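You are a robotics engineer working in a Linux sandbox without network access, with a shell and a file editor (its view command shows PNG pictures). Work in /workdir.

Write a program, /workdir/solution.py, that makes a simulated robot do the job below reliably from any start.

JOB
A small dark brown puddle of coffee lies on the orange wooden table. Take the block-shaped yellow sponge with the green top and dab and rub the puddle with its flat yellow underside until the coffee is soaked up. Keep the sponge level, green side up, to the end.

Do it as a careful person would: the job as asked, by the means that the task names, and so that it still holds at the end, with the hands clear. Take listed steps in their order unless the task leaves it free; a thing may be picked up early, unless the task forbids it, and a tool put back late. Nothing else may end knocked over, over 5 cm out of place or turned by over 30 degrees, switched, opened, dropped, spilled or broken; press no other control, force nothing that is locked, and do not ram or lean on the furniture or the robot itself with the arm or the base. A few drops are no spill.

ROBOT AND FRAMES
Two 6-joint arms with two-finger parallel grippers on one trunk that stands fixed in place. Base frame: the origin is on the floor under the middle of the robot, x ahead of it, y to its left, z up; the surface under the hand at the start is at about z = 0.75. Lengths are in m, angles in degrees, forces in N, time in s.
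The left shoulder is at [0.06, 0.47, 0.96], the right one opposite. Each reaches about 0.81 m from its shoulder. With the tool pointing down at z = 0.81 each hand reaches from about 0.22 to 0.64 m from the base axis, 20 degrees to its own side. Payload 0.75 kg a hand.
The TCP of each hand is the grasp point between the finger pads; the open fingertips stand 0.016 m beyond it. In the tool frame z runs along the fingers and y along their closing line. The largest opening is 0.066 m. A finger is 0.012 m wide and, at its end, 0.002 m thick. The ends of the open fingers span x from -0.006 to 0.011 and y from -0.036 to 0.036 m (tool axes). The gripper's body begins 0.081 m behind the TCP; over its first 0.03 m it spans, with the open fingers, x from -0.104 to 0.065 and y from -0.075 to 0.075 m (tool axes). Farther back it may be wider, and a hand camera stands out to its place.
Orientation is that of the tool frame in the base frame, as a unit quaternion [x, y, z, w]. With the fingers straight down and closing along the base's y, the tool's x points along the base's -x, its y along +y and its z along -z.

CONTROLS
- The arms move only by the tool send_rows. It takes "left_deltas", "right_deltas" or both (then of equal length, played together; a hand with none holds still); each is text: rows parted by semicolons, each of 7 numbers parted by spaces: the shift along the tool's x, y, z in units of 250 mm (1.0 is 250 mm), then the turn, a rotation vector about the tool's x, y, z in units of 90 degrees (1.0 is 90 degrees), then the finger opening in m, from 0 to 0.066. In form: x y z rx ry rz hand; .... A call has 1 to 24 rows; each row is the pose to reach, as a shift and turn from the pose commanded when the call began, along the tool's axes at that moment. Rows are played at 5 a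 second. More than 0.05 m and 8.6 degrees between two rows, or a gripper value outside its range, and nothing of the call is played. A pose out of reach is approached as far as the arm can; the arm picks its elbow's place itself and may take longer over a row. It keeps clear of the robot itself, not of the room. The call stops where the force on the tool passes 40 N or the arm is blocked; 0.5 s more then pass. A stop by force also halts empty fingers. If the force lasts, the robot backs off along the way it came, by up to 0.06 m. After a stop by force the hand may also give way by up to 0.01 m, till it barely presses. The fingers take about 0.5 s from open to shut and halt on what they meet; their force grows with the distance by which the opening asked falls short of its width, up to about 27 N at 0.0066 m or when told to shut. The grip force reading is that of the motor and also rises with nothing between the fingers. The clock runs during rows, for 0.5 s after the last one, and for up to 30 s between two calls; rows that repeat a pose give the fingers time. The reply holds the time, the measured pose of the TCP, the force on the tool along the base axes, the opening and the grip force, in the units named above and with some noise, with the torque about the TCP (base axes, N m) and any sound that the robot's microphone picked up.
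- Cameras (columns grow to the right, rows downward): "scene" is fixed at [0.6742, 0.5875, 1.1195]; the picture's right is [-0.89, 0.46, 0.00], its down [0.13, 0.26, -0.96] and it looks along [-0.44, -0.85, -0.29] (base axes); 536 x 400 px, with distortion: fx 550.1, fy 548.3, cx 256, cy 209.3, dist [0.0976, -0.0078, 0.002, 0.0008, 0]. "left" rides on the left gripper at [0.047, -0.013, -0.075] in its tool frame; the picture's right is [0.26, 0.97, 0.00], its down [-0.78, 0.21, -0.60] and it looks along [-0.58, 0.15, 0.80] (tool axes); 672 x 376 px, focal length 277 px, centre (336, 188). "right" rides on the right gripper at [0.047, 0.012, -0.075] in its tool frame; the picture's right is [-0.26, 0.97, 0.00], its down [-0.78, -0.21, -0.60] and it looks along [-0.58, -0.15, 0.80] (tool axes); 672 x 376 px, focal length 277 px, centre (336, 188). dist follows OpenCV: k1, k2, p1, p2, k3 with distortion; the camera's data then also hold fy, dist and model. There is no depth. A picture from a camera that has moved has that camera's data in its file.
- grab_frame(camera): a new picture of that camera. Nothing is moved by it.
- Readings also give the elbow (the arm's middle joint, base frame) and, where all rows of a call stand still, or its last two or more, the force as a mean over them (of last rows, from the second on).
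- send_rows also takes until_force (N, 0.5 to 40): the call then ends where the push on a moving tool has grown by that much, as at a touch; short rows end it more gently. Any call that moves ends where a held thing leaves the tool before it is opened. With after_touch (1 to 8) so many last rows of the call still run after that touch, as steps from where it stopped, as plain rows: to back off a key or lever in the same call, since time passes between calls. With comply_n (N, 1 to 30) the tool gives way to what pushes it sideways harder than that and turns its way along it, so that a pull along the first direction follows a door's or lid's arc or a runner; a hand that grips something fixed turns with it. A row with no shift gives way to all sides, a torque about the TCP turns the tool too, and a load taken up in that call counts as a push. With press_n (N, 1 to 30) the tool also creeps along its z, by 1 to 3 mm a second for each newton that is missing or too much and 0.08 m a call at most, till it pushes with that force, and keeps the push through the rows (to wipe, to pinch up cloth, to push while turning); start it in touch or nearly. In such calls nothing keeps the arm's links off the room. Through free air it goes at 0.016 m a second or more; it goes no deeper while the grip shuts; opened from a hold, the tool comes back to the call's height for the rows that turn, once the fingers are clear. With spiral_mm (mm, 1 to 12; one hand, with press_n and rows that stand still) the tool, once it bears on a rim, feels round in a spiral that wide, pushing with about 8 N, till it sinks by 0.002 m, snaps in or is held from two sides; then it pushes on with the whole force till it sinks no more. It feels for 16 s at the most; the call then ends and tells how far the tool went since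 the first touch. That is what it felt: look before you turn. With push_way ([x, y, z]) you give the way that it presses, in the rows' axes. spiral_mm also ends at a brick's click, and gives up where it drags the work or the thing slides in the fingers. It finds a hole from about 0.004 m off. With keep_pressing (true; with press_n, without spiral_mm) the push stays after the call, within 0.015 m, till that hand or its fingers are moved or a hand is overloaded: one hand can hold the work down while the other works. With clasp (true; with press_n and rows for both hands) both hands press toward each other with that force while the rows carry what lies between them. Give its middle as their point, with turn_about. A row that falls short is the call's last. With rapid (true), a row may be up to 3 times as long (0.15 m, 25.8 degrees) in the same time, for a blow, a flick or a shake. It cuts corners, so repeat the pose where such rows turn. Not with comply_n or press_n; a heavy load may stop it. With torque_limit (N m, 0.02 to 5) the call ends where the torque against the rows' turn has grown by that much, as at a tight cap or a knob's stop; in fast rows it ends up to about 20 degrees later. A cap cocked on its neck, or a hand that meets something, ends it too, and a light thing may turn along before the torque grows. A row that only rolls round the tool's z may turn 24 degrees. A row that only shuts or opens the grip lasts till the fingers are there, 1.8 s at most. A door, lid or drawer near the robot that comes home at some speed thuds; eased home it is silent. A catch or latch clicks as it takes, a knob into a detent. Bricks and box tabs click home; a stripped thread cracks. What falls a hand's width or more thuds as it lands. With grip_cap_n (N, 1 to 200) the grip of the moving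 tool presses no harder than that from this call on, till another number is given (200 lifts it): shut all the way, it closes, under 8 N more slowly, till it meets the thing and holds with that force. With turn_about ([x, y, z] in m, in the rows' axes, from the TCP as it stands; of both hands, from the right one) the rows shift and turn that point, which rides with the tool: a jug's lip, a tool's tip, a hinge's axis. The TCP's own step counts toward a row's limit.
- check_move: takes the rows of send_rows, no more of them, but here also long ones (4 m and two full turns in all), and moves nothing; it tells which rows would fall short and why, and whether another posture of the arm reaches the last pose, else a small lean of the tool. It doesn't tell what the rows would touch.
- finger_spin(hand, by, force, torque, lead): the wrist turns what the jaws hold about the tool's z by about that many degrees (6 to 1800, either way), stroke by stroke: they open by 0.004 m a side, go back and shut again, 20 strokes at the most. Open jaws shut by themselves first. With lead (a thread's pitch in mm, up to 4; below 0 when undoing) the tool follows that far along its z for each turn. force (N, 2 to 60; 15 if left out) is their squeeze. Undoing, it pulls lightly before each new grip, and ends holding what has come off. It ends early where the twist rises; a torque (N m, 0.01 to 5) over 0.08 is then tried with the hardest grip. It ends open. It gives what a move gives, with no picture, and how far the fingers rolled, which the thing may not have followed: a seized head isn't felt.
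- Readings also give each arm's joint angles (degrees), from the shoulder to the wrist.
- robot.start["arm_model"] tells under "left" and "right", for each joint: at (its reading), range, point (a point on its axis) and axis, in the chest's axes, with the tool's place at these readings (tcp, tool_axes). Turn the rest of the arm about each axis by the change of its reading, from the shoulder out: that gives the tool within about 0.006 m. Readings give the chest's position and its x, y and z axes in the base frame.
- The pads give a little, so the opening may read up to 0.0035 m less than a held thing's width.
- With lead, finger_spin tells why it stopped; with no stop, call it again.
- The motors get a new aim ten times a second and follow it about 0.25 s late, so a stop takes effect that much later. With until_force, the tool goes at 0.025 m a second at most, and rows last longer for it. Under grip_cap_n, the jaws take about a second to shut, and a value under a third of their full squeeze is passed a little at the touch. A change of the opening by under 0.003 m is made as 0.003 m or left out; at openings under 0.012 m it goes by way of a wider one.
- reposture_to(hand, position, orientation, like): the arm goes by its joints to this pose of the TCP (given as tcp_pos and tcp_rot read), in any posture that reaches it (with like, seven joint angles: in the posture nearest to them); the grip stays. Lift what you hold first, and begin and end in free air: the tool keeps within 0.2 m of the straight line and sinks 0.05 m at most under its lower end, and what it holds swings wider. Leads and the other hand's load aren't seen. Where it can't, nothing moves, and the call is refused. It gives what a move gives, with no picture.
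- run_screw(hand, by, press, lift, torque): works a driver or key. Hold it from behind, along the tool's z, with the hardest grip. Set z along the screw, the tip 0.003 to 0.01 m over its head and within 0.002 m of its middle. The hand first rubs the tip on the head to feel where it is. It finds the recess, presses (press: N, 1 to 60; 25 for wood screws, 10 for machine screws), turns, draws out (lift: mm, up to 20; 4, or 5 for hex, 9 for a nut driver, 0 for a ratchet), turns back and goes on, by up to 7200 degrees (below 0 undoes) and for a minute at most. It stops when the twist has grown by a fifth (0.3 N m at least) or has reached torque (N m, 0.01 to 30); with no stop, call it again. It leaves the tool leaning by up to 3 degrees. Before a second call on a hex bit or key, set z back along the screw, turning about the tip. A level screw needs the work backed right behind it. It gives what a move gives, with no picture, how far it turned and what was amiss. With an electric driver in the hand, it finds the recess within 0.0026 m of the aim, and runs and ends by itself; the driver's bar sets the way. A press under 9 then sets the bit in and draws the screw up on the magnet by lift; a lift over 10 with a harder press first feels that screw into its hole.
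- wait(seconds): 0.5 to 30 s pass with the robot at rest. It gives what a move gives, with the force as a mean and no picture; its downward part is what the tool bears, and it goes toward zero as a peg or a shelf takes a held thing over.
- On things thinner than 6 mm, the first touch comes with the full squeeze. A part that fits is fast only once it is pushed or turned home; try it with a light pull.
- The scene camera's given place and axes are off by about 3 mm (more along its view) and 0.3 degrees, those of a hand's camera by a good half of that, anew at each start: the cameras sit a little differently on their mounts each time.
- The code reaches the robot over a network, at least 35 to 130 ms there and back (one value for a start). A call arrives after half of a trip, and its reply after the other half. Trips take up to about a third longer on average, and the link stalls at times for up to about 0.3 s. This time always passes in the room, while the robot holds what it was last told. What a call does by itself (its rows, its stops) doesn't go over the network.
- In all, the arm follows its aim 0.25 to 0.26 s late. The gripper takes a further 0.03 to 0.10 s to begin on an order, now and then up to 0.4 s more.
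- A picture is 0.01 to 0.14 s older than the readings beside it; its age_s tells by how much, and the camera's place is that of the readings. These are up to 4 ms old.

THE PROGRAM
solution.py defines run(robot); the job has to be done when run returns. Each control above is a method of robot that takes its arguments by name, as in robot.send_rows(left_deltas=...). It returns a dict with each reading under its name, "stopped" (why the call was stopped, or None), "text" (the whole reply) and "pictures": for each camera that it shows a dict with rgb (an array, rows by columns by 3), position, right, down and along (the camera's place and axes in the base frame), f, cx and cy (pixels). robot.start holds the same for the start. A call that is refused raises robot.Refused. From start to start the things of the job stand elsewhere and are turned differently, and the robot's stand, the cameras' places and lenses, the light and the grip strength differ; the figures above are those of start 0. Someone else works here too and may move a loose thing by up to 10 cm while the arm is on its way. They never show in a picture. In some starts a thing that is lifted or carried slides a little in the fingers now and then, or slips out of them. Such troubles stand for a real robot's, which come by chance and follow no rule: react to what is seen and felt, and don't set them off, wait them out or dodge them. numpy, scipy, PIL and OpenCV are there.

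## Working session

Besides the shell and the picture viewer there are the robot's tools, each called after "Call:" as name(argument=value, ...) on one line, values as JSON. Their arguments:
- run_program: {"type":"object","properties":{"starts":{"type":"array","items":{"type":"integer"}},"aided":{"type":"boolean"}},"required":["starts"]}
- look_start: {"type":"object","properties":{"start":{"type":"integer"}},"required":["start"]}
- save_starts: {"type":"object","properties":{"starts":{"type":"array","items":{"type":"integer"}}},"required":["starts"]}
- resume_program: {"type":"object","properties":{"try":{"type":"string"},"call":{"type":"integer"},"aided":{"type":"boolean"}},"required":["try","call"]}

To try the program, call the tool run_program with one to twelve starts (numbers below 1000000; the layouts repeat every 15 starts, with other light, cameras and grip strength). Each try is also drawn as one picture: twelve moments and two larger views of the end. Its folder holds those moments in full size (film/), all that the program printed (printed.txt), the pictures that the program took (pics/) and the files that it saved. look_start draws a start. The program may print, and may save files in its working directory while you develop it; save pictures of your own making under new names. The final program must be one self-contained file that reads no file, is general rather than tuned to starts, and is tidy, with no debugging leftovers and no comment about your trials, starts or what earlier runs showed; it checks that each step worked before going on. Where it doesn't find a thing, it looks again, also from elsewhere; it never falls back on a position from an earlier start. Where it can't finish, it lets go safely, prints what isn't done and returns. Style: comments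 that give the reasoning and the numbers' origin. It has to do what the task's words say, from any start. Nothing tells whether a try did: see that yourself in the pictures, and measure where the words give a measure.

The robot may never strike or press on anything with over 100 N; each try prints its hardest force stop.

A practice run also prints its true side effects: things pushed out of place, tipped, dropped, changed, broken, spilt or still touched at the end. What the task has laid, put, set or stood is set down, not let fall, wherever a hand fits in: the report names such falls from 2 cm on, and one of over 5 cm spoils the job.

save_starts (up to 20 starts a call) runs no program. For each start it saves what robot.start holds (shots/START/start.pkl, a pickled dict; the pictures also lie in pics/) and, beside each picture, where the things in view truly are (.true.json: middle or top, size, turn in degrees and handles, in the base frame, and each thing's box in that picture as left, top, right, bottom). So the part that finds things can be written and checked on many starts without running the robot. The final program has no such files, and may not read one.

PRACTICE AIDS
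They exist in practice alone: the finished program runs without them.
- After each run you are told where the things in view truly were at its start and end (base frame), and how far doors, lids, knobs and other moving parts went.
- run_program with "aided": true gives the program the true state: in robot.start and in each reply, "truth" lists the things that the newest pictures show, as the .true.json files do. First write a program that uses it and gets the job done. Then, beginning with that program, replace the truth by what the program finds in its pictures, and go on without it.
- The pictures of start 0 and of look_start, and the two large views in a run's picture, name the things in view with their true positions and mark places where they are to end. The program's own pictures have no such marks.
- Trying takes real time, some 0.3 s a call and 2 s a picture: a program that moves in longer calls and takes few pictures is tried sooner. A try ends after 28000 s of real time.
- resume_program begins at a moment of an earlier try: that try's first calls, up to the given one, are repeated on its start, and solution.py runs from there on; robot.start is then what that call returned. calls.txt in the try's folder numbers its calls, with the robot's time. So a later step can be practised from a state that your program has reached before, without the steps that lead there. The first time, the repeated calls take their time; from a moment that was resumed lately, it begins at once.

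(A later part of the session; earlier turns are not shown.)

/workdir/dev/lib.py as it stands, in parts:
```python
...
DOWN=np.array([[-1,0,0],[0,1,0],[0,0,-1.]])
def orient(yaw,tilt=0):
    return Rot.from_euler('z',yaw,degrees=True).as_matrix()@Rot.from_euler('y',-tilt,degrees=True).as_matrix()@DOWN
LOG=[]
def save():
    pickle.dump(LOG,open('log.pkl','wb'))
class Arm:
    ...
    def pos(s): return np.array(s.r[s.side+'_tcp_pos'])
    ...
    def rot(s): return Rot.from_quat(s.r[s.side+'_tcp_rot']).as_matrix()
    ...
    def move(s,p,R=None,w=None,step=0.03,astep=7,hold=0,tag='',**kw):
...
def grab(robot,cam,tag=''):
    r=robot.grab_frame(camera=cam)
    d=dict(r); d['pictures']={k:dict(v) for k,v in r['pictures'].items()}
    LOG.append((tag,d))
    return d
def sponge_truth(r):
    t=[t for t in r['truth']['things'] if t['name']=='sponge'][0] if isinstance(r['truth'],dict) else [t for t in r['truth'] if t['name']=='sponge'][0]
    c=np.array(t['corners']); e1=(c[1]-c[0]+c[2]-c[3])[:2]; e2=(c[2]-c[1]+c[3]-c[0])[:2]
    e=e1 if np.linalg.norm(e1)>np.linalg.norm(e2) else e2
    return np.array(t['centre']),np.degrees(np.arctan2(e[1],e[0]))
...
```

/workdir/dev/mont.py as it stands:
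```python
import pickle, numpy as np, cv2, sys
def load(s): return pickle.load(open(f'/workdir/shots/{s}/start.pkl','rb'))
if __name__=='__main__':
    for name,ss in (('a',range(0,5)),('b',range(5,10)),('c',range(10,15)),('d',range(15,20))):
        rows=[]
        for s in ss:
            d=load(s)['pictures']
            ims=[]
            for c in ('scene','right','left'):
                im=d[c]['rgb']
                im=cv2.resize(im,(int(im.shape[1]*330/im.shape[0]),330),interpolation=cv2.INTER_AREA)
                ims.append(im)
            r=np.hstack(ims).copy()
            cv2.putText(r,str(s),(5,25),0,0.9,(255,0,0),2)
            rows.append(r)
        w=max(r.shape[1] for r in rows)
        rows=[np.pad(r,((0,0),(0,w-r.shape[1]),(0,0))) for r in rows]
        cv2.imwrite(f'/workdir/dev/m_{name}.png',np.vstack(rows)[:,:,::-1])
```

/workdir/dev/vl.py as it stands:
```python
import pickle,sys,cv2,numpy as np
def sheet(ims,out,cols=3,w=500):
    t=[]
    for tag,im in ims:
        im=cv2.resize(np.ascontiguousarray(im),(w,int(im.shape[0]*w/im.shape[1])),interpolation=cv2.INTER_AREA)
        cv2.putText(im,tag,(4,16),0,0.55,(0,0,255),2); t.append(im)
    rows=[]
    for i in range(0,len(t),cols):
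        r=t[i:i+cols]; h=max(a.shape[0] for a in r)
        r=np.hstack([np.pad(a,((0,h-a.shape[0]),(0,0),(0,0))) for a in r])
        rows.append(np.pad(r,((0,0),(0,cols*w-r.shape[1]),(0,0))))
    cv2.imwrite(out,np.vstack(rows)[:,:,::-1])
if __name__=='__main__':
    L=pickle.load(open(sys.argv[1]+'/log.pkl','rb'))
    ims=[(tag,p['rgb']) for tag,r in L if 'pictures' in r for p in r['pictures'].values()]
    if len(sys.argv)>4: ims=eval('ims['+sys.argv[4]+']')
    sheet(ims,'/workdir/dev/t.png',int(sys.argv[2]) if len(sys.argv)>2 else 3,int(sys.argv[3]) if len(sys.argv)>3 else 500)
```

View /workdir/dev/t.png

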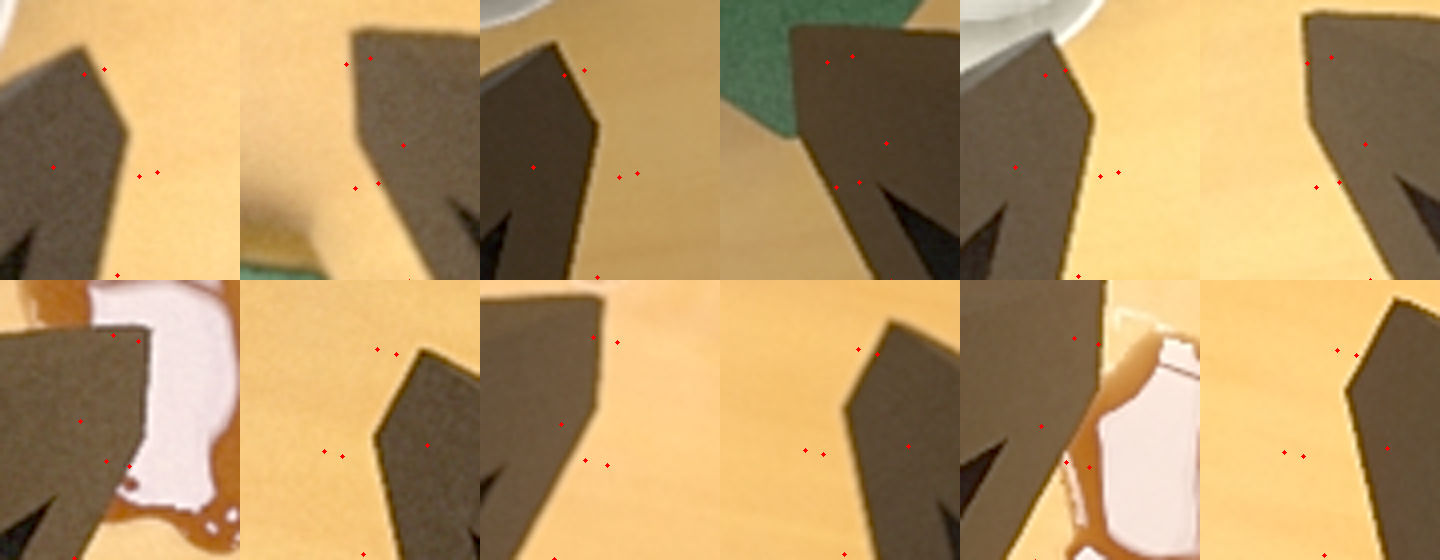

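```bash
cd /workdir/dev; cat > a3.py <<'E'
from lib import *
from mont import load
from rect import project
import cv2
from scipy.optimize import least_squares
from scipy.ndimage import map_coordinates
def corners(p,guess):
    # guess: 4 pts polyline (back, A, B, back)
    g=p['rgb'].astype('f4').max(2)
    pts=np.array(guess,float)
    def samples(pts):
        S=[];N=[];I=[]
        for i in range(3):
            a,b=pts[i],pts[i+1];d=(b-a)/np.linalg.norm(b-a);n=np.array([d[1],-d[0]])
            for t in np.linspace(0.2,0.8,10): S.append(a+(b-a)*t);N.append(n);I.append(i)
        return np.array(S),np.array(N),np.array(I)
    S,N,I=samples(pts)
    f=lambda P: map_coordinates(g,[P[...,1],P[...,0]],order=1)
    best=max(((np.abs(np.mean(f(S+[dx,dy]+2*N)-f(S+[dx,dy]-2*N))),dx,dy) for dx in range(-14,15) for dy in range(-14,15)))
    pts+=best[1:]
    for it in range(2):
        S,N,I=samples(pts); t=np.arange(-4,4.01,0.25)
        prof=f(S[:,None]+N[:,None]*t[None,:,None])
        fr=(prof-prof[:,:1])/(prof[:,-1:]-prof[:,:1]+1e-6)
        off=4-np.clip(fr,0,1).mean(1)*8.25+0.125
        E=S+N*off[:,None]; lines=[]
        for i in range(3):
            vx,vy,x0,y0=cv2.fitLine(E[I==i].astype('f4'),cv2.DIST_HUBER,0.3,0.01,0.01).ravel(); lines.append((np.array([x0,y0]),np.array([vx,vy])))
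        def X(a,b): return a[0]+a[1]*np.linalg.solve(np.c_[a[1],-b[1]],b[0]-a[0])[0]
        A=X(lines[0],lines[1]);B=X(lines[1],lines[2])
        d0=lines[0][1]*np.sign(lines[0][1]@(pts[0]-pts[1]));d2=lines[2][1]*np.sign(lines[2][1]@(pts[3]-pts[2]))
        pts=np.array([A+30*d0,A,B,B+30*d2])
    return pts
G={'right':[[(214,163),(241,147),(252,168),(247,197)],[(458,102),(428,100),(429,127),(444,153)]]}
G['left']=[[(671-x,y) for x,y in f] for f in G['right'][::-1]]
out={}
for side in G:
    o=[];cam=[]
    for s in range(20):
        d=load(s);p=d['pictures'][side]
        P=np.array(d[side+'_tcp_pos']);R=Rot.from_quat(d[side+'_tcp_rot']).as_matrix()
        cam.append(np.r_[R.T@(p['position']-P),R.T@p['right'],R.T@p['down'],R.T@p['along'],p['f'],p['cx'],p['cy'],d[side+'_width']])
        o.append([corners(p,g) for g in G[side]])
    o=np.array(o);cam=np.array(cam);out[side]=(o,cam)
    print(side,'cam mean',cam.mean(0),'\nstd',cam.std(0))
    print('mean',o.mean(0).round(1).tolist());print('std',o.std(0).round(1).tolist())
    M=o[:,:,1:3].reshape(20,-1);M=M-M.mean(0);print('sv',np.linalg.svd(M)[1]/np.sqrt(20))
    print('corr with given pos',np.corrcoef(np.c_[cam[:,:3],M[:,:2]].T)[:3,3:])
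    c=cam.mean(0)
    for f,sy in zip(o.mean(0),(-1,1)):
        for uv in f:
            ray=c[9:12]+c[3:6]*(uv[0]-336)/c[12]+c[6:9]*(uv[1]-188)/c[12]
            print('  at z=.016',c[:3]+ray*(0.016-c[2])/ray[2],' at y=.033',c[:3]+ray*(sy*0.033-c[1])/ray[1])
pickle.dump(out,open('fing.pkl','wb'))
E
python3 a3.py
```

```text
right cam mean [  0.0471   0.0125  -0.0747  -0.2562   0.9666  -0.0001  -0.776   -0.2058  -0.5962  -0.5763  -0.1527   0.8028 277.2    336.     188.       0.066 ] 
std [0.0002 0.0002 0.0002 0.0008 0.0002 0.0013 0.0007 0.0011 0.0009 0.0009 0.0011 0.0006 0.     0.     0.     0.0001]
mean [[[216.9, 161.6], [243.4, 147.5], [254.9, 169.7], [249.0, 199.1]], [[454.6, 103.8], [424.7, 101.6], [426.6, 129.1], [440.7, 155.6]]]
std [[[3.6, 2.2], [3.5, 2.0], [3.2, 2.1], [3.5, 2.1]], [[3.8, 3.4], [3.8, 2.9], [3.8, 2.6], [4.0, 2.6]]]
sv [6.5657 4.2618 3.3055 1.5949 0.5603 0.2934 0.1619 0.0728]
corr with given pos [[ 0.4567 -0.4492]
 [ 0.4223  0.2883]
 [-0.0834 -0.0334]]
  at z=.016 [ 0.0057 -0.0454  0.016 ]  at y=.033 [ 0.0146 -0.033  -0.0034]
  at z=.016 [ 0.0086 -0.0329  0.016 ]  at y=.033 [ 0.0086 -0.033   0.0161]
  at z=.016 [-0.0014 -0.033   0.016 ]  at y=.033 [-0.0014 -0.033   0.0161]
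  at z=.016 [-0.0143 -0.0416  0.016 ]  at y=.033 [-0.0045 -0.033   0.0016]
  at z=.016 [0.0056 0.0423 0.016 ]  at y=.033 [ 0.0185  0.033  -0.0122]
  at z=.016 [0.0089 0.0327 0.016 ]  at y=.033 [0.0084 0.033  0.0172]
  at z=.016 [-0.0013  0.0327  0.016 ]  at y=.033 [-0.0021  0.033   0.0175]
  at z=.016 [-0.0135  0.0371  0.016 ]  at y=.033 [-0.0034  0.033   0.001 ]
left cam mean [  0.0474  -0.0125  -0.075    0.2561   0.9666  -0.0006  -0.7758   0.2052  -0.5967  -0.5767   0.1533   0.8024 277.2    336.     188.       0.066 ] 
std [0.0005 0.0006 0.0001 0.0007 0.0002 0.0013 0.0007 0.0009 0.001  0.001  0.0011 0.0008 0.     0.     0.     0.0001]
mean [[[215.8, 102.1], [245.8, 100.3], [243.9, 129.0], [229.6, 155.3]], [[455.7, 161.2], [429.2, 147.2], [417.5, 169.6], [423.5, 199.0]]]
std [[[3.1, 4.1], [3.1, 3.6], [3.0, 3.0], [3.2, 3.1]], [[4.2, 3.1], [4.1, 2.9], [3.7, 2.5], [3.9, 2.5]]]
sv [6.7904 5.0329 3.5154 0.7413 0.3691 0.2356 0.1665 0.0945]
corr with given pos [[ 0.0798 -0.2631]
 [-0.1362 -0.1747]
 [ 0.2059  0.1817]]
  at z=.016 [ 0.0062 -0.0429  0.016 ]  at y=.033 [ 0.0196 -0.033  -0.0135]
  at z=.016 [ 0.0094 -0.0333  0.016 ]  at y=.033 [ 0.0099 -0.033   0.0148]
  at z=.016 [-0.0012 -0.0332  0.016 ]  at y=.033 [-0.0007 -0.033   0.0151]
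  at z=.016 [-0.0134 -0.0377  0.016 ]  at y=.033 [-0.002  -0.033  -0.0011]
  at z=.016 [0.0061 0.0458 0.016 ]  at y=.033 [ 0.0151  0.033  -0.004 ]
  at z=.016 [0.009  0.0333 0.016 ]  at y=.033 [0.0092 0.033  0.0154]
  at z=.016 [-0.0012  0.0333  0.016 ]  at y=.033 [-0.0009  0.033   0.0154]
  at z=.016 [-0.0141  0.042   0.016 ]  at y=.033 [-0.0039  0.033   0.001 ]
```

```bash
cd /workdir/dev; cat > vis.py <<'E'
import cv2
import numpy as np
from scipy.ndimage import map_coordinates
from scipy.optimize import least_squares
from scipy.spatial.transform import Rotation as Rot

TABLE_Z = 0.75
SPONGE = np.array([0.090, 0.060, 0.032])
UP = np.array([0.0, 0.0, 1.0])


def turn(axis, degrees):
    return Rot.from_euler(axis, degrees, degrees=True).as_matrix()


def heading(rot):
    return np.degrees(np.arctan2(rot[1, 0], rot[0, 0]))


class View:
    def __init__(self, picture):
        self.rgb = np.asarray(picture["rgb"], np.float32)
        self.pos = np.array(picture["position"], float)
        self.axes = np.array([picture[k] for k in ("right", "down", "along")], float)
        self.K = np.array([[picture["f"], 0, picture["cx"]], [0, picture.get("fy", picture["f"]), picture["cy"]], [0, 0, 1]], float)
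        self.dist = np.array(picture.get("dist", np.zeros(5)), float)

    def project(self, points):
        c = (np.asarray(points) - self.pos) @ self.axes.T
        depth = np.maximum(c[..., 2], 1e-3)
        x, y = c[..., 0] / depth, c[..., 1] / depth
        k1, k2, p1, p2, k3 = self.dist
        r2 = np.minimum(x * x + y * y, 4.0)
        gain = 1 + r2 * (k1 + r2 * (k2 + r2 * k3))
        u = x * gain + 2 * p1 * x * y + p2 * (r2 + 2 * x * x)
        v = y * gain + 2 * p2 * x * y + p1 * (r2 + 2 * y * y)
        return np.stack([u, v], -1) * np.diag(self.K)[:2] + self.K[:2, 2]

    def on_plane(self, pixels, z):
        xy = cv2.undistortPoints(np.asarray(pixels, float).reshape(-1, 1, 2), self.K, self.dist)[:, 0]
        rays = np.c_[xy, np.ones(len(xy))] @ self.axes
        return self.pos + rays * ((z - self.pos[2]) / np.minimum(rays[:, 2], -1e-3))[:, None]


def sample(image, pixels):
    return map_coordinates(image, [pixels[..., 1], pixels[..., 0]], order=1, mode="nearest")


def find_edges(image, points, normals, reach=3.5):
    t = np.linspace(-reach, reach, 29)
    profile = sample(image, points[:, None] + normals[:, None] * t[:, None])
    dark, bright = profile[:, :3].mean(1), profile[:, -3:].mean(1)
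    share = np.clip((profile - dark[:, None]) / np.maximum(bright - dark, 1)[:, None], 0, 1)
    shift = (0.5 - share.mean(1)) * (t[1] - t[0]) * len(t)
    return points + normals * shift[:, None], (bright - dark) / (bright + dark + 10)


FINGER_TIP = np.array([[0.0128, 0.0353, 0.001], [0.009, 0.033, 0.016], [-0.0013, 0.033, 0.016], [-0.0035, 0.033, 0.001]])


def mount_error(view, tcp, rot):
    a = np.concatenate([FINGER_TIP[:-1] * [1, s, 1] for s in (1, -1)]) @ rot.T + tcp
    b = np.concatenate([FINGER_TIP[1:] * [1, s, 1] for s in (1, -1)]) @ rot.T + tcp
    t = np.linspace(0.2, 0.8, 8)[:, None, None]
    points = (a + (b - a) * t).reshape(-1, 3)
    along = view.project(b) - view.project(a)
    normals = along[:, ::-1] * [1, -1] / np.linalg.norm(along, axis=1)[:, None]
    normals = np.tile(normals * np.repeat([-1, 1], 3)[:, None], (len(t), 1))
    light = cv2.GaussianBlur(view.rgb.max(2), (0, 0), 0.6)
    steps = np.arange(-0.006, 0.0061, 0.00075)
    grid = np.stack(np.meshgrid(steps, steps, steps), -1).reshape(-1, 3)
    pixels = view.project(points - (grid @ rot.T)[:, None])
    inner, outer = sample(light, pixels - 2 * normals), sample(light, pixels + 2 * normals)
    offset = grid[np.argmax(((outer - inner) / (outer + inner + 10)).mean(1))]
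    for _ in range(2):
        edges, contrast = find_edges(light, view.project(points - rot @ offset), normals)
        good = contrast > 0.25
        fit = least_squares(lambda o: np.r_[((view.project(points - rot @ o) - edges) * normals).sum(1)[good], o / 0.004], offset, loss="soft_l1", f_scale=0.5, x_scale=0.001)
        offset = fit.x
    return offset, good.mean(), np.median(np.abs(fit.fun[:-3]))


def green_layer(L=0.09, W=0.06, radius=0.007, bevel=0.002, depth=0.007):
    points = []
    for inset, z in ((bevel, 0), (0.3 * bevel, -0.3 * bevel), (0, -bevel), (0, -depth)):
        for k, sign in enumerate(((1, 1), (-1, 1), (-1, -1), (1, -1))):
            for a in np.radians(90 * k + np.linspace(0, 90, 6)):
                xy = (np.array([L, W]) / 2 - radius) * sign + (radius - inset) * np.array([np.cos(a), np.sin(a)])
                points.append([*xy, z])
    return np.array(points)


GREEN_LAYER = green_layer()


def green_patches(view):
    r, g, b = cv2.split(cv2.GaussianBlur(view.rgb, (0, 0), 1.0))
    mask = ((g > 1.12 * r + 4) & (g > b + 2)).astype(np.uint8)
    mask = cv2.morphologyEx(mask, cv2.MORPH_OPEN, np.ones((3, 3), np.uint8))
    soft = cv2.GaussianBlur(mask.astype(np.float32), (0, 0), 2.0)
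    gy, gx = np.gradient(soft)
    height, width = mask.shape
    patches = []
    for contour in cv2.findContours(mask, cv2.RETR_EXTERNAL, cv2.CHAIN_APPROX_NONE)[0]:
        if cv2.contourArea(contour) < 250:
            continue
        outline = contour[:, 0].astype(float)
        p = outline[(outline > 4).all(1) & (outline < [width - 5, height - 5]).all(1)][::2]
        n = -np.c_[sample(gx, p), sample(gy, p)]
        n /= np.linalg.norm(n, axis=1)[:, None] + 1e-9
        edges, contrast = find_edges(view.rgb[..., 0], p + n, n, 4.0)
        patches.append((outline, edges[contrast > 0.25]))
    return patches


def outside_by(view, pos, rot, pixels, model=None):
    model = GREEN_LAYER if model is None else model
    drawn = view.project(model @ rot.T + pos)
    hull = drawn[cv2.convexHull(drawn.astype(np.float32), returnPoints=False)[:, 0]]
    side = np.roll(hull, -1, 0) - hull
    normal = side[:, ::-1] * [1, -1] / (np.linalg.norm(side, axis=1)[:, None] + 1e-9)
    return (pixels @ normal.T - (hull * normal).sum(1)).max(1)


def fit_pose(view, edges, pos, rot, spread, model=None):
    spread = np.asarray(spread, float)
    def pose(x):
        d = x * spread
        return pos + d[:3], Rot.from_rotvec(d[3:], degrees=True).as_matrix() @ rot
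    weight = np.sqrt(min(1.0, 40 / len(edges))) / 0.5
    def residual(x):
        return np.r_[weight * outside_by(view, *pose(x), edges, model), x]
    x = least_squares(residual, np.zeros(6), loss="soft_l1", f_scale=weight * 2, max_nfev=30).x
    x = least_squares(residual, x, loss="soft_l1", f_scale=weight * 0.7, max_nfev=30).x
    miss = np.abs(outside_by(view, *pose(x), edges, model))
    return (*pose(x), miss)


def guess_pose(view, outline):
    flat = view.on_plane(outline, TABLE_Z + SPONGE[2] - 0.003)[:, :2]
    (x, y), (a, b), angle = cv2.minAreaRect((flat * 1000).astype(np.float32))
    return np.array([x / 1000, y / 1000, TABLE_Z + SPONGE[2]]), turn("z", angle + (90 if b > a else 0)), max(a, b) / 1000, min(a, b) / 1000
E
cat > a4.py <<'E'
from vis import *
import vis,json,glob,pickle,time
from mont import load
from lib import sponge_truth
np.set_printoptions(precision=2,suppress=True,linewidth=200)
def truth(s):
    for f in glob.glob(f'/workdir/shots/{s}/pics/*.true.json'):
        try: return sponge_truth({'truth':json.load(open(f))})
        except IndexError: pass
if __name__=='__main__':
  for s in range(20):
    d=load(s);c,yaw=truth(s);o=f'{s:2}'
    for side in ('right','left'):
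        t=time.time()
        off,g,m=mount_error(View(d['pictures'][side]),np.array(d[side+'_tcp_pos']),Rot.from_quat(d[side+'_tcp_rot']).as_matrix())
        o+=f' {off*1000} {g:.2f} {m:.2f}'
    v=View(d['pictures']['scene'])
    for outline,edges in green_patches(v):
        p,R,a,b=guess_pose(v,outline)
        if len(edges)<10: continue
        p,R,miss=fit_pose(v,edges,p,R,[.03,.03,.002,.3,.3,30])
        o+=f' | {a:.3f} {b:.3f} err {(p-c-[0,0,.016])*1000} {(heading(R)-yaw+90)%180-90:.1f} miss {np.mean(miss):.2f}'
    print(o)
E
python3 a4.py
```

```text
 0 [-1.09 -0.03  1.18] 1.00 0.18 [-0.29 -1.62  3.31] 0.98 0.46 | 0.094 0.059 err [11.59 32.98 13.53] -0.5 miss 0.21
 1 [ 0.19 -2.56 -0.22] 1.00 0.38 [ 1.25  0.29 -2.54] 1.00 0.54 | 0.093 0.065 err [20.67 -6.33 19.84] 0.5 miss 0.12
 2 [ 1.39 -0.72  0.51] 1.00 0.21 [ 2.99 -0.52  0.23] 1.00 0.38 | 0.096 0.062 err [22.46 20.07 19.06] 0.3 miss 0.15
 3 [ 0.03 -0.22 -1.35] 1.00 0.30 [-0.39 -0.6   0.08] 1.00 0.35 | 0.099 0.062 err [32.84  2.29 19.99] -0.2 miss 0.15
 4 [-0.1   2.31 -1.9 ] 0.67 0.19 [-2.68  0.7   3.26] 1.00 0.25 | 0.094 0.063 err [28.37 -3.76 21.29] 0.1 miss 0.10
 5 [-1.34  0.9   1.07] 1.00 0.44 [ 1.43  2.06 -2.6 ] 1.00 0.49 | 0.099 0.068 err [29.06 -3.92 24.4 ] -0.1 miss 0.14
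 6 [ 1.07 -2.5  -0.25] 0.58 0.23 [ 0.43  1.95 -0.  ] 1.00 0.37 | 0.095 0.064 err [30.79 -8.86 21.09] 0.1 miss 0.11
 7 [0.36 0.33 2.2 ] 1.00 0.32 [0.72 1.73 0.98] 1.00 0.58 | 0.090 0.063 err [-30.31 -16.04  19.33] 0.1 miss 0.11
 8 [0.58 1.26 1.23] 1.00 0.34 [-1.81  0.82 -0.09] 1.00 0.21 | 0.096 0.061 err [ 5.18 -1.75  2.11] 0.4 miss 0.20
 9 [ 0.02 -1.24 -1.15] 1.00 0.34 [-1.53  0.5   2.8 ] 1.00 0.46 | 0.093 0.069 err [17.65 11.98 12.31] 0.2 miss 0.13
10 [-0.01  1.28 -0.82] 1.00 0.39 [-1.69 -1.18  1.86] 1.00 0.39 | 0.090 0.063 err [-22.86  23.5   16.65] -0.0 miss 0.14
11 [-0.56  1.16  0.29] 1.00 0.43 [ 0.45 -0.67 -3.6 ] 1.00 0.47 | 0.090 0.065 err [15.14 19.4  13.19] -0.7 miss 0.18
12 [-1.31  0.05 -1.28] 1.00 0.37 [-4.96 -0.71  2.76] 1.00 0.30 | 0.098 0.061 err [ 13.76 -18.07   9.86] -0.1 miss 0.17
13 [ 1.54  0.59 -4.12] 0.92 0.35 [ 1.3   1.01 -0.98] 1.00 0.45 | 0.098 0.062 err [ 20.36 -18.69  14.18] 0.1 miss 0.14
14 [ 1.36  0.29 -1.52] 0.94 0.48 [-0.04 -1.52 -0.62] 1.00 0.57 | 0.093 0.068 err [ 22.47 -10.84  15.16] -0.5 miss 0.14
15 [-0.06  0.11 -1.17] 1.00 0.33 [-0.7  -0.49  1.27] 1.00 0.69 | 0.092 0.058 err [16.85 30.36 12.04] -1.5 miss 0.41
16 [-0.71 -0.01  0.97] 0.75 0.21 [-2.31  0.82  2.54] 1.00 0.53 | 0.092 0.063 err [10.42 37.53 14.04] -0.1 miss 0.20
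17 [ 2.23 -0.57 -2.27] 1.00 0.38 [-1.62 -0.22  0.64] 1.00 0.42 | 0.094 0.064 err [32.97  1.24 18.76] 0.1 miss 0.12
18 [ 2.53  1.74 -3.97] 1.00 0.46 [0.34 1.03 0.9 ] 1.00 0.29 | 0.089 0.066 err [ 6.51 24.48  9.73] 0.1 miss 0.18
19 [ 0.13 -1.3   2.33] 0.62 0.23 [-1.46  0.78  0.89] 1.00 0.31 | 0.096 0.063 err [30.72  9.26 21.77] 0.0 miss 0.14
```

```bash
cd /workdir/dev; cat > a5.py <<'E'
from a4 import *
D=[]
for s in range(20):
    d=load(s);c,yaw=truth(s)
    v=View(d['pictures']['scene'])
    o,e=max(green_patches(v),key=lambda p:len(p[0]))
    D.append((v,e,c+[0,0,.016],turn('z',yaw)))
def res(x):
    m=green_layer(*x[:5]/1000);r=[]
    for i,(v,e,p,R) in enumerate(D):
        d=x[5+3*i:8+3*i]
        r.append(outside_by(v,p+d/1000,R,e,m)/0.4*0.5); r.append(d/3)
    return np.concatenate(r)
x=np.r_[90,60,7,2,7,np.zeros(60)]
f=least_squares(res,x,diff_step=None,x_scale=1);print(f.x[:5],np.std(f.fun));print(f.x[5:].reshape(-1,3).mean(0),f.x[5:].reshape(-1,3).std(0))
L=pickle.load(open('../runs/003_start0/log.pkl','rb'))
c,yaw=truth(0)
for m in (green_layer(),green_layer(*f.x[:5]/1000)):
  for tag,r in L:
    if 'right' in r.get('pictures',{}):
        v=View(r['pictures']['right']);P=green_patches(v)
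        if not P: continue
        o,e=max(P,key=lambda p:len(p[0]))
        p,R,miss=fit_pose(v,e,c+[0,0,.016],turn('z',yaw),[.02,.02,.02,5,5,10],m)
        print(tag,(p-c-[0,0,.016])*1000,Rot.from_matrix(R@turn('z',-yaw)).as_rotvec(degrees=True),miss.mean().round(2),len(e))
E
python3 a5.py
```

```text
[94.37 64.07  7.53  1.95  7.2 ] 0.3415948600992476
[-0.49 -0.35  0.4 ] [2.96 1.98 1.82]
h90 [-0.48 -9.41 13.45] [-4.51 -0.19 -1.14] 0.12 139
h0.85 [-1.94 -8.69  9.  ] [-3.32 -0.3  -1.01] 0.11 175
h0.82 [-1.5  -6.87  7.74] [-3.28 -0.17 -0.86] 0.17 211
y+ [-1.81 -4.39  6.2 ] [-4.98 -0.49 -0.75] 0.39 263
y- [-1.37 -6.52  7.87] [-3.63 -0.32 -0.85] 0.27 231
t20 [-5.07 -5.59  3.43] [-2.6   0.38 -0.01] 0.21 217
t45 [-10.37  -1.     0.26] [-0.84  1.48  1.52] 0.12 171
h90 [ 1.85 -6.81  0.88] [-4.49 -0.19 -1.13] 0.12 139
h0.85 [ 0.3  -5.94 -1.  ] [-3.37 -0.29 -1.01] 0.1 175
h0.82 [ 0.72 -3.93 -0.21] [-3.42 -0.15 -0.86] 0.12 211
y+ [ 0.45 -3.24  0.22] [-3.58 -0.38 -0.7 ] 0.17 263
y- [ 0.63 -3.46  0.31] [-3.64 -0.23 -0.81] 0.14 231
t20 [-2.38 -1.14 -2.37] [-2.61  0.44  0.04] 0.12 217
t45 [-7.53  4.94 -3.55] [-0.86  1.49  1.54] 0.11 171
```

```bash
cd /workdir; sed -i 's/def green_layer(L=0.09, W=0.06, radius=0.007, bevel=0.002, depth=0.007)/def green_layer(L=0.0944, W=0.064, radius=0.0075, bevel=0.002, depth=0.0072)/' dev/vis.py
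cat > dev/e2.py <<'E'
def corners(r):
    t=[t for t in r['truth'] if t['name']=='sponge']
    return (t[0]['centre'],t[0]['top_z'],t[0]['corners']) if t else None
def run(robot):
    try:
        c,yaw=sponge_truth(robot.start); print(c,yaw)
        yaw=(yaw+90)%180-90
        a=Arm(robot,'right'); a.cR=DOWN.copy()
        off,g,m=mount_error(View(robot.start['pictures']['right']),a.pos,a.rot); print(off,g,m)
        S=turn('z',yaw); top=c+[0,0,.016]
        def look(tag):
            g=grab(robot,'right',tag); v=View(g['pictures']['right']); v.pos=v.pos+a.rot@off
            o,e=max(green_patches(v),key=lambda p:len(p[0]))
            p,R,miss=fit_pose(v,e,top,S,[.02,.02,.02,5,5,10])
            tip=R.T@(a.pos+a.rot[:,2]*0.016-p); rel=Rot.from_matrix(R.T@a.rot@DOWN).as_rotvec(degrees=True)
            E=S@R.T; true_tcp=top+E@(a.pos-p)
            print('   ',tag,'true-read',np.round((true_tcp-a.pos)*1000,1),np.round(Rot.from_matrix(E).as_rotvec(degrees=True),2),'tip',np.round(tip*1000,1),'rel',np.round(rel,1),'miss',miss.mean().round(2))
            LOG.append(('cmd',dict(cp=a.cp.copy(),cR=a.cR.copy(),dp=true_tcp-a.pos,E=E)))
            return p,R
        base=np.array([c[0],c[1],0.825])-S[:,0]*0.02
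        a.move(base+[0,0,0.04],orient(yaw),tag='hover'); look('hover')
        a.move(base,tag='low'); look('low')
        rng=np.random.default_rng(0)
        for k in range(14):
            a.move(base+rng.uniform(-1,1,3)*[.012,.012,.008],Rot.from_rotvec(rng.uniform(-3,3,3),degrees=True).as_matrix()@orient(yaw),hold=1,tag='rnd'); look('rnd')
        for k in range(4):
            p,R=look('servo')
            goal=p+R[:,2]*0.026; G=R@DOWN
            a.move(a.cp+goal-a.pos,G@a.rot.T@a.cR,hold=1,tag='servo')
        p,R=look('pre')
        for k in range(6):
            a.move(a.cp-R[:,2]*0.006,step=0.003,hold=1,tag='desc'); look('desc'); print(corners(LOG[-2][1]))
        grab(robot,'scene','in')
        for w in (0.062,0.058,0.054,0.048):
            a.move(a.cp,w=w,hold=2,tag='close'); g=grab(robot,'right','close'); print(corners(g))
        a.move(a.cp+[0,0,0.04],step=0.01,tag='lift'); g=grab(robot,'scene','lift'); print(corners(g))
    finally: save()
E
cat dev/vis.py dev/lib.py dev/e2.py > solution.py
```

```text
(no output)
```

Call:
run_program(starts=[1], aided=true)

```text
start 1: the program ran to its end; ended at 39 s after 64 calls; force stops 0; side effects: none; picture: runs/004_start1/film.png
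truly, at the start (base frame, m): sponge middle [0.439, -0.136, 0.766]; cleaning dish middle [0.34, -0.33, 0.763], turned 180.0 degrees; front right bare motor middle [0.612, -0.084, 0.771], turned to -0.0 degrees (shut 0.0, open 360.0); pliers middle [0.372, -0.48, 0.758], turned -100.0 degrees; toothbrush middle [0.28, -0.48, 0.758], turned -85.0 degrees; front left bare motor middle [0.663, -0.242, 0.771], turned to 0.0 degrees (shut 0.0, open 360.0); third head strap link middle [0.67, 0.11, 0.762], turned to -0.0 degrees (shut -60.0, open 60.0); second head strap link middle [0.683, 0.081, 0.762], turned to -0.0 degrees (shut -60.0, open 60.0); fourth head strap link middle [0.691, 0.136, 0.762], turned to -0.0 degrees (shut -60.0, open 60.0); bare quadcopter middle [0.716, -0.138, 0.78], turned -162.0 degrees
truly, at the end (base frame, m): sponge middle [0.431, -0.141, 0.766]; cleaning dish middle [0.34, -0.33, 0.763], turned 180.0 degrees; front left bare motor middle [0.663, -0.242, 0.771], turned to 0.0 degrees (shut 0.0, open 360.0); bare quadcopter middle [0.716, -0.138, 0.78], turned -162.0 degrees; second head strap link middle [0.683, 0.081, 0.762], turned to -0.0 degrees (shut -60.0, open 60.0); rear right bare motor middle [0.754, -0.038, 0.771], turned to -0.0 degrees (shut 0.0, open 360.0); first head strap link middle [0.709, 0.066, 0.762], turned to -0.0 degrees (shut -60.0, open 60.0); third head strap link middle [0.67, 0.11, 0.762], turned to -0.0 degrees (shut -60.0, open 60.0); spiral cable wrap middle [0.708, 0.098, 0.756], turned 112.0 degrees; toothbrush middle [0.28, -0.48, 0.758], turned -85.0 degrees; fourth head strap link middle [0.691, 0.136, 0.762], turned to -0.0 degrees (shut -60.0, open 60.0); fifth head strap link middle [0.726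, 0.143, 0.762], turned to -0.0 degrees (shut -60.0, open 60.0); sixth head strap link middle [0.758, 0.138, 0.762], turned to -0.0 degrees (shut -60.0, open 60.0); long antenna middle [0.851, -0.103, 0.755], turned -79.0 degrees; video goggles middle [0.829, 0.071, 0.783], turned -167.0 degrees
truly, parts that move: front right bare motor turns from 0 (shut) to 360 (open) degrees: -0 at the start, -0 to -0 on the way, -0 at the end; front left bare motor turns from 0 (shut) to 360 (open) degrees: 0 at the start, 0 to 0 on the way, 0 at the end; third head strap link turns from -60 (shut) to 60 (open) degrees: -0 at the start, -0 to -0 on the way, -0 at the end; second head strap link turns from -60 (shut) to 60 (open) degrees: -0 at the start, -0 to -0 on the way, -0 at the end; fourth head strap link turns from -60 (shut) to 60 (open) degrees: -0 at the start, -0 to -0 on the way, -0 at the end; rear right bare motor turns from 0 (shut) to 360 (open) degrees: -0 at the start, -0 to -0 on the way, -0 at the end; first head strap link turns from -60 (shut) to 60 (open) degrees: -0 at the start, -0 to -0 on the way, -0 at the end; rear left bare motor turns from 0 (shut) to 360 (open) degrees: 0 at the start, 0 to 0 on the way, 0 at the end
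tip [-1.4  5.2  6.8] rel [ 2.   0.7 -0.1] miss 0.22
([0.439, -0.136, 0.766], 0.782, [[0.429, -0.189, 0.779], [0.484, -0.166, 0.753], [0.449, -0.083, 0.753], [0.394, -0.107, 0.767]])
desc t=29.4 pos=[ 0.4439 -0.1368  0.8025] err=[ 2.3 -0.1  8.2] rerr=[ 0.1 -0.3  0.1] F=[4.3, 1.9, 5.0] w=0.0659 g=0.0 stop=None q=[39.8, 41.1, 0.0, 77.7, 3.4, 60.3, 105.0]
    desc true-read [-0.8  4.  -1.6] [-1.33 -2.97 -0.28] tip [-1.6  5.7  2.9] rel [ 2.4  0.7 -0.1] miss 0.23
([0.439, -0.136, 0.766], 0.782, [[0.429, -0.189, 0.779], [0.484, -0.166, 0.753], [0.449, -0.083, 0.753], [0.394, -0.107, 0.767]])
desc t=30.7 pos=[ 0.4438 -0.1363  0.7958] err=[2.6 0.3 7.5] rerr=[ 0.1 -0.3  0.1] F=[0.9, 0.8, 5.4] w=0.0659 g=0.0 stop=None q=[39.9, 41.8, 0.0, 77.9, 3.4, 59.4, 105.0]
    desc true-read [-0.4  4.  -1.6] [-1.45 -2.14 -0.26] tip [-2.   5.9 -3.8] rel [ 1.5  0.9 -0.1] miss 0.34
([0.439, -0.136, 0.766], 0.782, [[0.429, -0.189, 0.767], [0.484, -0.166, 0.754], [0.449, -0.083, 0.753], [0.394, -0.107, 0.767]])
close t=32.0 pos=[ 0.4433 -0.1361  0.7954] err=[2.1 0.5 7.1] rerr=[ 0.1 -0.1  0.1] F=[1.8, 1.7, 6.9] w=0.0619 g=0.2 stop=None q=[39.9, 41.8, 0.0, 77.9, 3.6, 59.3, 105.0]
([0.439, -0.136, 0.766], 0.782, [[0.429, -0.189, 0.753], [0.484, -0.166, 0.753], [0.449, -0.083, 0.753], [0.394, -0.106, 0.753]])
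close t=33.4 pos=[ 0.4429 -0.1361  0.795 ] err=[1.7 0.5 6.7] rerr=[ 0.2 -0.  -0. ] F=[-1.4, -1.7, 5.9] w=0.0583 g=0.4 stop=None q=[39.9, 41.9, 0.0, 78.0, 3.7, 59.3, 105.0]
([0.44, -0.135, 0.766], 0.782, [[0.43, -0.189, 0.753], [0.485, -0.165, 0.753], [0.45, -0.082, 0.779], [0.395, -0.106, 0.753]])
close t=35.4 pos=[ 0.4425 -0.1356  0.7945] err=[1.3 1.  6.2] rerr=[ 0.3 -0.1 -0. ] F=[-5.6, -3.9, 5.2] w=0.0529 g=1.9 stop=None q=[39.9, 41.9, 0.0, 78.0, 3.7, 59.2, 105.0]
([0.44, -0.135, 0.766], 0.782, [[0.43, -0.189, 0.754], [0.485, -0.165, 0.754], [0.45, -0.082, 0.769], [0.395, -0.106, 0.753]])
close t=37.1 pos=[ 0.4426 -0.1354  0.7944] err=[1.4 1.2 6.1] rerr=[ 0.3 -0.1 -0. ] F=[-1.6, -1.0, 6.2] w=0.0468 g=1.8 stop=None q=[39.9, 41.9, 0.0, 78.0, 3.7, 59.2, 105.0]
([0.44, -0.135, 0.766], 0.782, [[0.43, -0.189, 0.754], [0.485, -0.165, 0.753], [0.45, -0.082, 0.753], [0.395, -0.106, 0.753]])
lift t=39.2 pos=[ 0.4369 -0.1409  0.8117] err=[ -4.3  -4.3 -16.6] rerr=[-1.6  1.9  0.1] F=[6.1, 4.5, -8.1] w=0.049 g=0.0 stop=None q=[39.9, 40.5, 0.0, 77.0, 3.4, 64.3, 105.3]
([0.431, -0.141, 0.766], 0.782, [[0.42, -0.194, 0.779], [0.476, -0.171, 0.753], [0.441, -0.089, 0.753], [0.386, -0.112, 0.767]])
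```

```bash
cd /workdir/dev; grep -v '^(\[' ../runs/004_start1/printed.txt | sed -e 's/ stop=None//; s/ w=0.06[0-9]* g=0.[01]//; s/pos=\[[^]]*\]//; s/F=\[[^]]*\]//; s/  */ /g' | head -56; python3 vl.py ../runs/004_start1 3 500 '[20,24,25,26,27,28,30,31,32][0]:][:0]+[ims[i] for i in (20,25,26,27,31,32)' 2>&1 | tail -1
```

```text
[ 0.439 -0.136 0.766] 112.98871680208063
[ 0.0002 -0.0026 -0.0002] 1.0 0.37656732514959895
hover t=2.8 err=[-3.7 -0.2 3.5] rerr=[-0.5 0.5 0.7] q=[43.8, 36.8, 0.0, 72.0, 0.0, 71.9, 110.1]
 hover true-read [-1.6 6.5 -2.5] [-1.96 -3.38 -0.49] tip [-26.9 -1.9 68. ] rel [ 1.7 -3.4 0.2] miss 0.16
low t=3.9 err=[0.5 1.6 7.4] rerr=[ 0.2 -0.1 0.5] q=[43.6, 39.8, 0.0, 73.9, 0.0, 66.1, 110.1]
 low true-read [-1.1 5.4 -1.9] [-1.61 -3.2 -0.31] tip [-25.9 2.9 32.5] rel [ 2.5 -2.6 0.2] miss 0.18
rnd t=4.9 err=[-2.5 0. 2.6] rerr=[0. 0.2 0.1] q=[43.3, 42.5, 0.0, 71.4, -0.8, 69.6, 108.1]
 rnd true-read [-0.7 5. -2.3] [-1.58 -3.29 -0.26] tip [-18.2 -0.3 20.1] rel [-0.7 -4.7 2.2] miss 0.21
rnd t=6.2 err=[-1.8 -0.8 -8.4] rerr=[-1.1 1.3 0.7] w=0.0659 g=0.2 q=[42.6, 42.5, 0.0, 71.9, 3.5, 66.8, 110.6]
 rnd true-read [-0.8 4.5 -2.7] [-1.7 -3.16 -0.34] tip [-28.4 3.5 16.6] rel [-0.1 -0.2 -2.7] miss 0.19
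rnd t=7.2 err=[-3.1 -1.5 -7. ] rerr=[-0.8 0.9 -0.3] q=[42.1, 42.5, 0.0, 71.0, 0.0, 70.6, 109.1]
 rnd true-read [-1.1 4.5 -2.2] [-1.56 -3.37 -0.28] tip [-9.6 0.4 21.5] rel [-1.4 -4.1 -0.5] miss 0.2
rnd t=8.3 err=[-0.1 -1.6 -4.2] rerr=[-0.6 1. 0. ] q=[43.9, 42.5, 0.0, 72.9, -0.7, 67.9, 110.2]
 rnd true-read [-0.6 4.9 -2.3] [-1.61 -3.09 -0.23] tip [-22.2 -4.7 13. ] rel [-0.7 -4.5 0.6] miss 0.27
rnd t=9.3 err=[ -3.6 -1.7 -14.3] rerr=[-1.6 1.6 0.1] q=[42.1, 41.0, 0.0, 74.6, 3.1, 65.7, 106.8]
 rnd true-read [-0.9 4.5 -2.2] [-1.67 -3.19 -0.32] tip [-20.5 -1.5 18.5] rel [ 0.2 -0.6 0.6] miss 0.2
rnd t=10.4 err=[-0.5 0.4 -0.7] rerr=[-0.1 0.6 0.2] q=[42.5, 40.9, 0.0, 74.6, 1.5, 64.1, 109.8]
 rnd true-read [-0.9 5.1 -2.1] [-1.53 -3.19 -0.28] tip [-21. 4.5 18.5] rel [ 2.1 -1.3 -1.2] miss 0.2
rnd t=11.4 err=[-0.5 -0.3 3.4] rerr=[-0.2 0. 0.1] q=[44.4, 41.2, 0.0, 70.6, -0.4, 69.2, 112.6]
 rnd true-read [-0.9 5.3 -2.7] [-1.65 -3.25 -0.31] tip [-33. 4.4 34.6] rel [ 1.5 -3.6 -1.3] miss 0.16
rnd t=12.4 err=[ -4. -1.1 -14.5] rerr=[-1.7 1.8 0.3] q=[43.0, 40.7, 0.0, 77.2, 0.7, 61.8, 108.6]
 rnd true-read [-0.7 4.8 -1.9] [-1.54 -2.96 -0.26] tip [-20.3 -1.7 8.9] rel [ 2.2 -1.9 0.8] miss 0.23
rnd t=13.6 err=[ 0.8 -1.3 3.7] rerr=[-0.3 0.1 0.1] q=[44.6, 41.2, 0.0, 71.0, 0.5, 70.7, 113.9]
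 rnd true-read [-0.9 5.3 -3.1] [-1.69 -3.23 -0.37] tip [-34. -4.8 32.3] rel [-0.5 -3.6 -3. ] miss 0.18
rnd t=14.7 err=[ -3. -2. -15.2] rerr=[-1.6 1.4 0.2] q=[43.2, 39.4, 0.0, 79.5, 0.0, 60.9, 112.7]
 rnd true-read [-0.8 4.9 -1.9] [-1.54 -2.98 -0.22] tip [-17.2 -8.5 9.1] rel [ 2.5 -2.5 -2.7] miss 0.23
rnd t=15.8 err=[-2.6 -3.4 -5.6] rerr=[-0.6 0.9 -0.1] q=[43.1, 39.3, 0.0, 78.9, -0.3, 61.6, 109.3]
 rnd true-read [-0.7 5.2 -1.8] [-1.57 -2.96 -0.25] tip [-16.4 -6.6 13.1] rel [ 2.4 -2.8 0.7] miss 0.22
rnd t=16.8 err=[-0.3 -2. 3.4] rerr=[-0.1 0.5 -0.1] q=[45.1, 42.1, 0.0, 70.8, -1.0, 69.7, 110.0]
 rnd true-read [-0.9 5.1 -2.6] [-1.56 -3.19 -0.28] tip [-34.6 -2.3 25.6] rel [ 0.2 -4.5 2.1] miss 0.2
rnd t=17.9 err=[-1.7 -0.5 1. ] rerr=[-0.6 0.4 -0.1] q=[44.6, 42.1, 0.0, 70.8, 0.0, 68.5, 108.6]
 rnd true-read [-1. 5.2 -2.6] [-1.59 -3.21 -0.29] tip [-35. 2.6 25.4] rel [ 0.8 -3.3 2.6] miss 0.19
rnd t=18.9 err=[-2. -0.3 -4.3] rerr=[-0.6 0.8 0.2] q=[42.7, 42.2, 0.0, 70.9, 0.2, 68.0, 107.7]
 rnd true-read [-1.1 5. -1.9] [-1.49 -3.49 -0.26] tip [-19.7 9. 24.9] rel [ 1.5 -3. 1.6] miss 0.19
 servo true-read [-1.1 5. -2. ] [-1.52 -3.45 -0.25] tip [-19.7 9. 24.9] rel [ 1.4 -3. 1.6] miss 0.19
servo t=20.0 err=[ -3.8 -1.2 -13.4] rerr=[-1.3 1.5 0.3] q=[39.7, 42.2, 0.0, 76.3, 3.7, 64.3, 104.7]
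 servo true-read [-0.6 3.9 -1.8] [-1.52 -2.98 -0.24] tip [ 0.7 -3. 0.5] rel [-1.3 -0.2 -0. ] miss 0.29
servo t=21.1 err=[ -4.2 -1.7 -15.2] rerr=[-1.4 1.9 0.3] q=[39.6, 41.3, 0.0, 76.3, 3.7, 64.1, 104.8]
 servo true-read [-0.9 4. -2. ] [-1.45 -3.15 -0.26] tip [ 0.5 -0.5 7.9] rel [-0.3 0.1 -0.1] miss 0.25
servo t=22.1 err=[ -3.4 -2.4 -14.5] rerr=[-1.4 1.8 0.3] q=[39.6, 40.9, 0.0, 76.4, 3.4, 64.1, 104.8]
 servo true-read [-0.9 3.9 -1.7] [-1.44 -3.19 -0.26] tip [ 1.2 0.5 11. ] rel [ 0.2 -0.1 0. ] miss 0.25
servo t=23.2 err=[ -2.5 -3.4 -13.3] rerr=[-1.4 1.5 0.1] q=[39.6, 40.9, 0.0, 76.4, 3.4, 64.1, 104.9]
 pre true-read [-0.8 3.9 -1.7] [-1.42 -3.18 -0.26] tip [ 1.3 0.5 11.2] rel [ 0.2 -0.1 -0.2] miss 0.25
desc t=24.4 err=[-1.5 -1.4 -7.7] rerr=[-1. 1.1 0.1] q=[39.8, 40.8, 0.0, 76.5, 3.4, 63.4, 105.0]
 desc true-read [-0.6 4.1 -1.8] [-1.41 -3.14 -0.29] tip [-0.7 2.4 10.7] rel [ 0.7 0.1 -0.2] miss 0.24
desc t=25.7 err=[ 0. -0.7 -3.1] rerr=[-0.6 0.6 0.1] q=[39.8, 40.8, 0.0, 76.8, 3.4, 62.5, 105.0]
 desc true-read [-0.9 4.1 -1.6] [-1.39 -3.14 -0.27] tip [-1.1 3.7 9.6] rel [ 1.3 0.3 -0.1] miss 0.23
desc t=26.9 err=[ 0.8 -0.4 1.5] rerr=[-0.3 0.3 0.1] q=[39.8, 40.8, 0.0, 77.1, 3.4, 61.8, 105.0]
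 desc true-read [-0.9 4. -1.8] [-1.33 -3.07 -0.29] tip [-1.3 4.3 8. ] rel [ 1.7 0.5 -0.1] miss 0.23
desc t=28.2 err=[ 1.9 -0.2 6.2] rerr=[ 0. -0.1 0.1] q=[39.8, 40.8, 0.0, 77.5, 3.4, 60.9, 105.0]
 desc true-read [-1.1 4. -1.7] [-1.38 -2.92 -0.29] tip [-1.4 5.2 6.8] rel [ 2. 0.7 -0.1] miss 0.22
desc t=29.4 err=[ 2.3 -0.1 8.2] rerr=[ 0.1 -0.3 0.1] q=[39.8, 41.1, 0.0, 77.7, 3.4, 60.3, 105.0]
 desc true-read [-0.8 4. -1.6] [-1.33 -2.97 -0.28] tip [-1.6 5.7 2.9] rel [ 2.4 0.7 -0.1] miss 0.23
desc t=30.7 err=[2.6 0.3 7.5] rerr=[ 0.1 -0.3 0.1] q=[39.9, 41.8, 0.0, 77.9, 3.4, 59.4, 105.0]
 desc true-read [-0.4 4. -1.6] [-1.45 -2.14 -0.26] tip [-2. 5.9 -3.8] rel [ 1.5 0.9 -0.1] miss 0.34
close t=32.0 err=[2.1 0.5 7.1] rerr=[ 0.1 -0.1 0.1] w=0.0619 g=0.2 q=[39.9, 41.8, 0.0, 77.9, 3.6, 59.3, 105.0]
```

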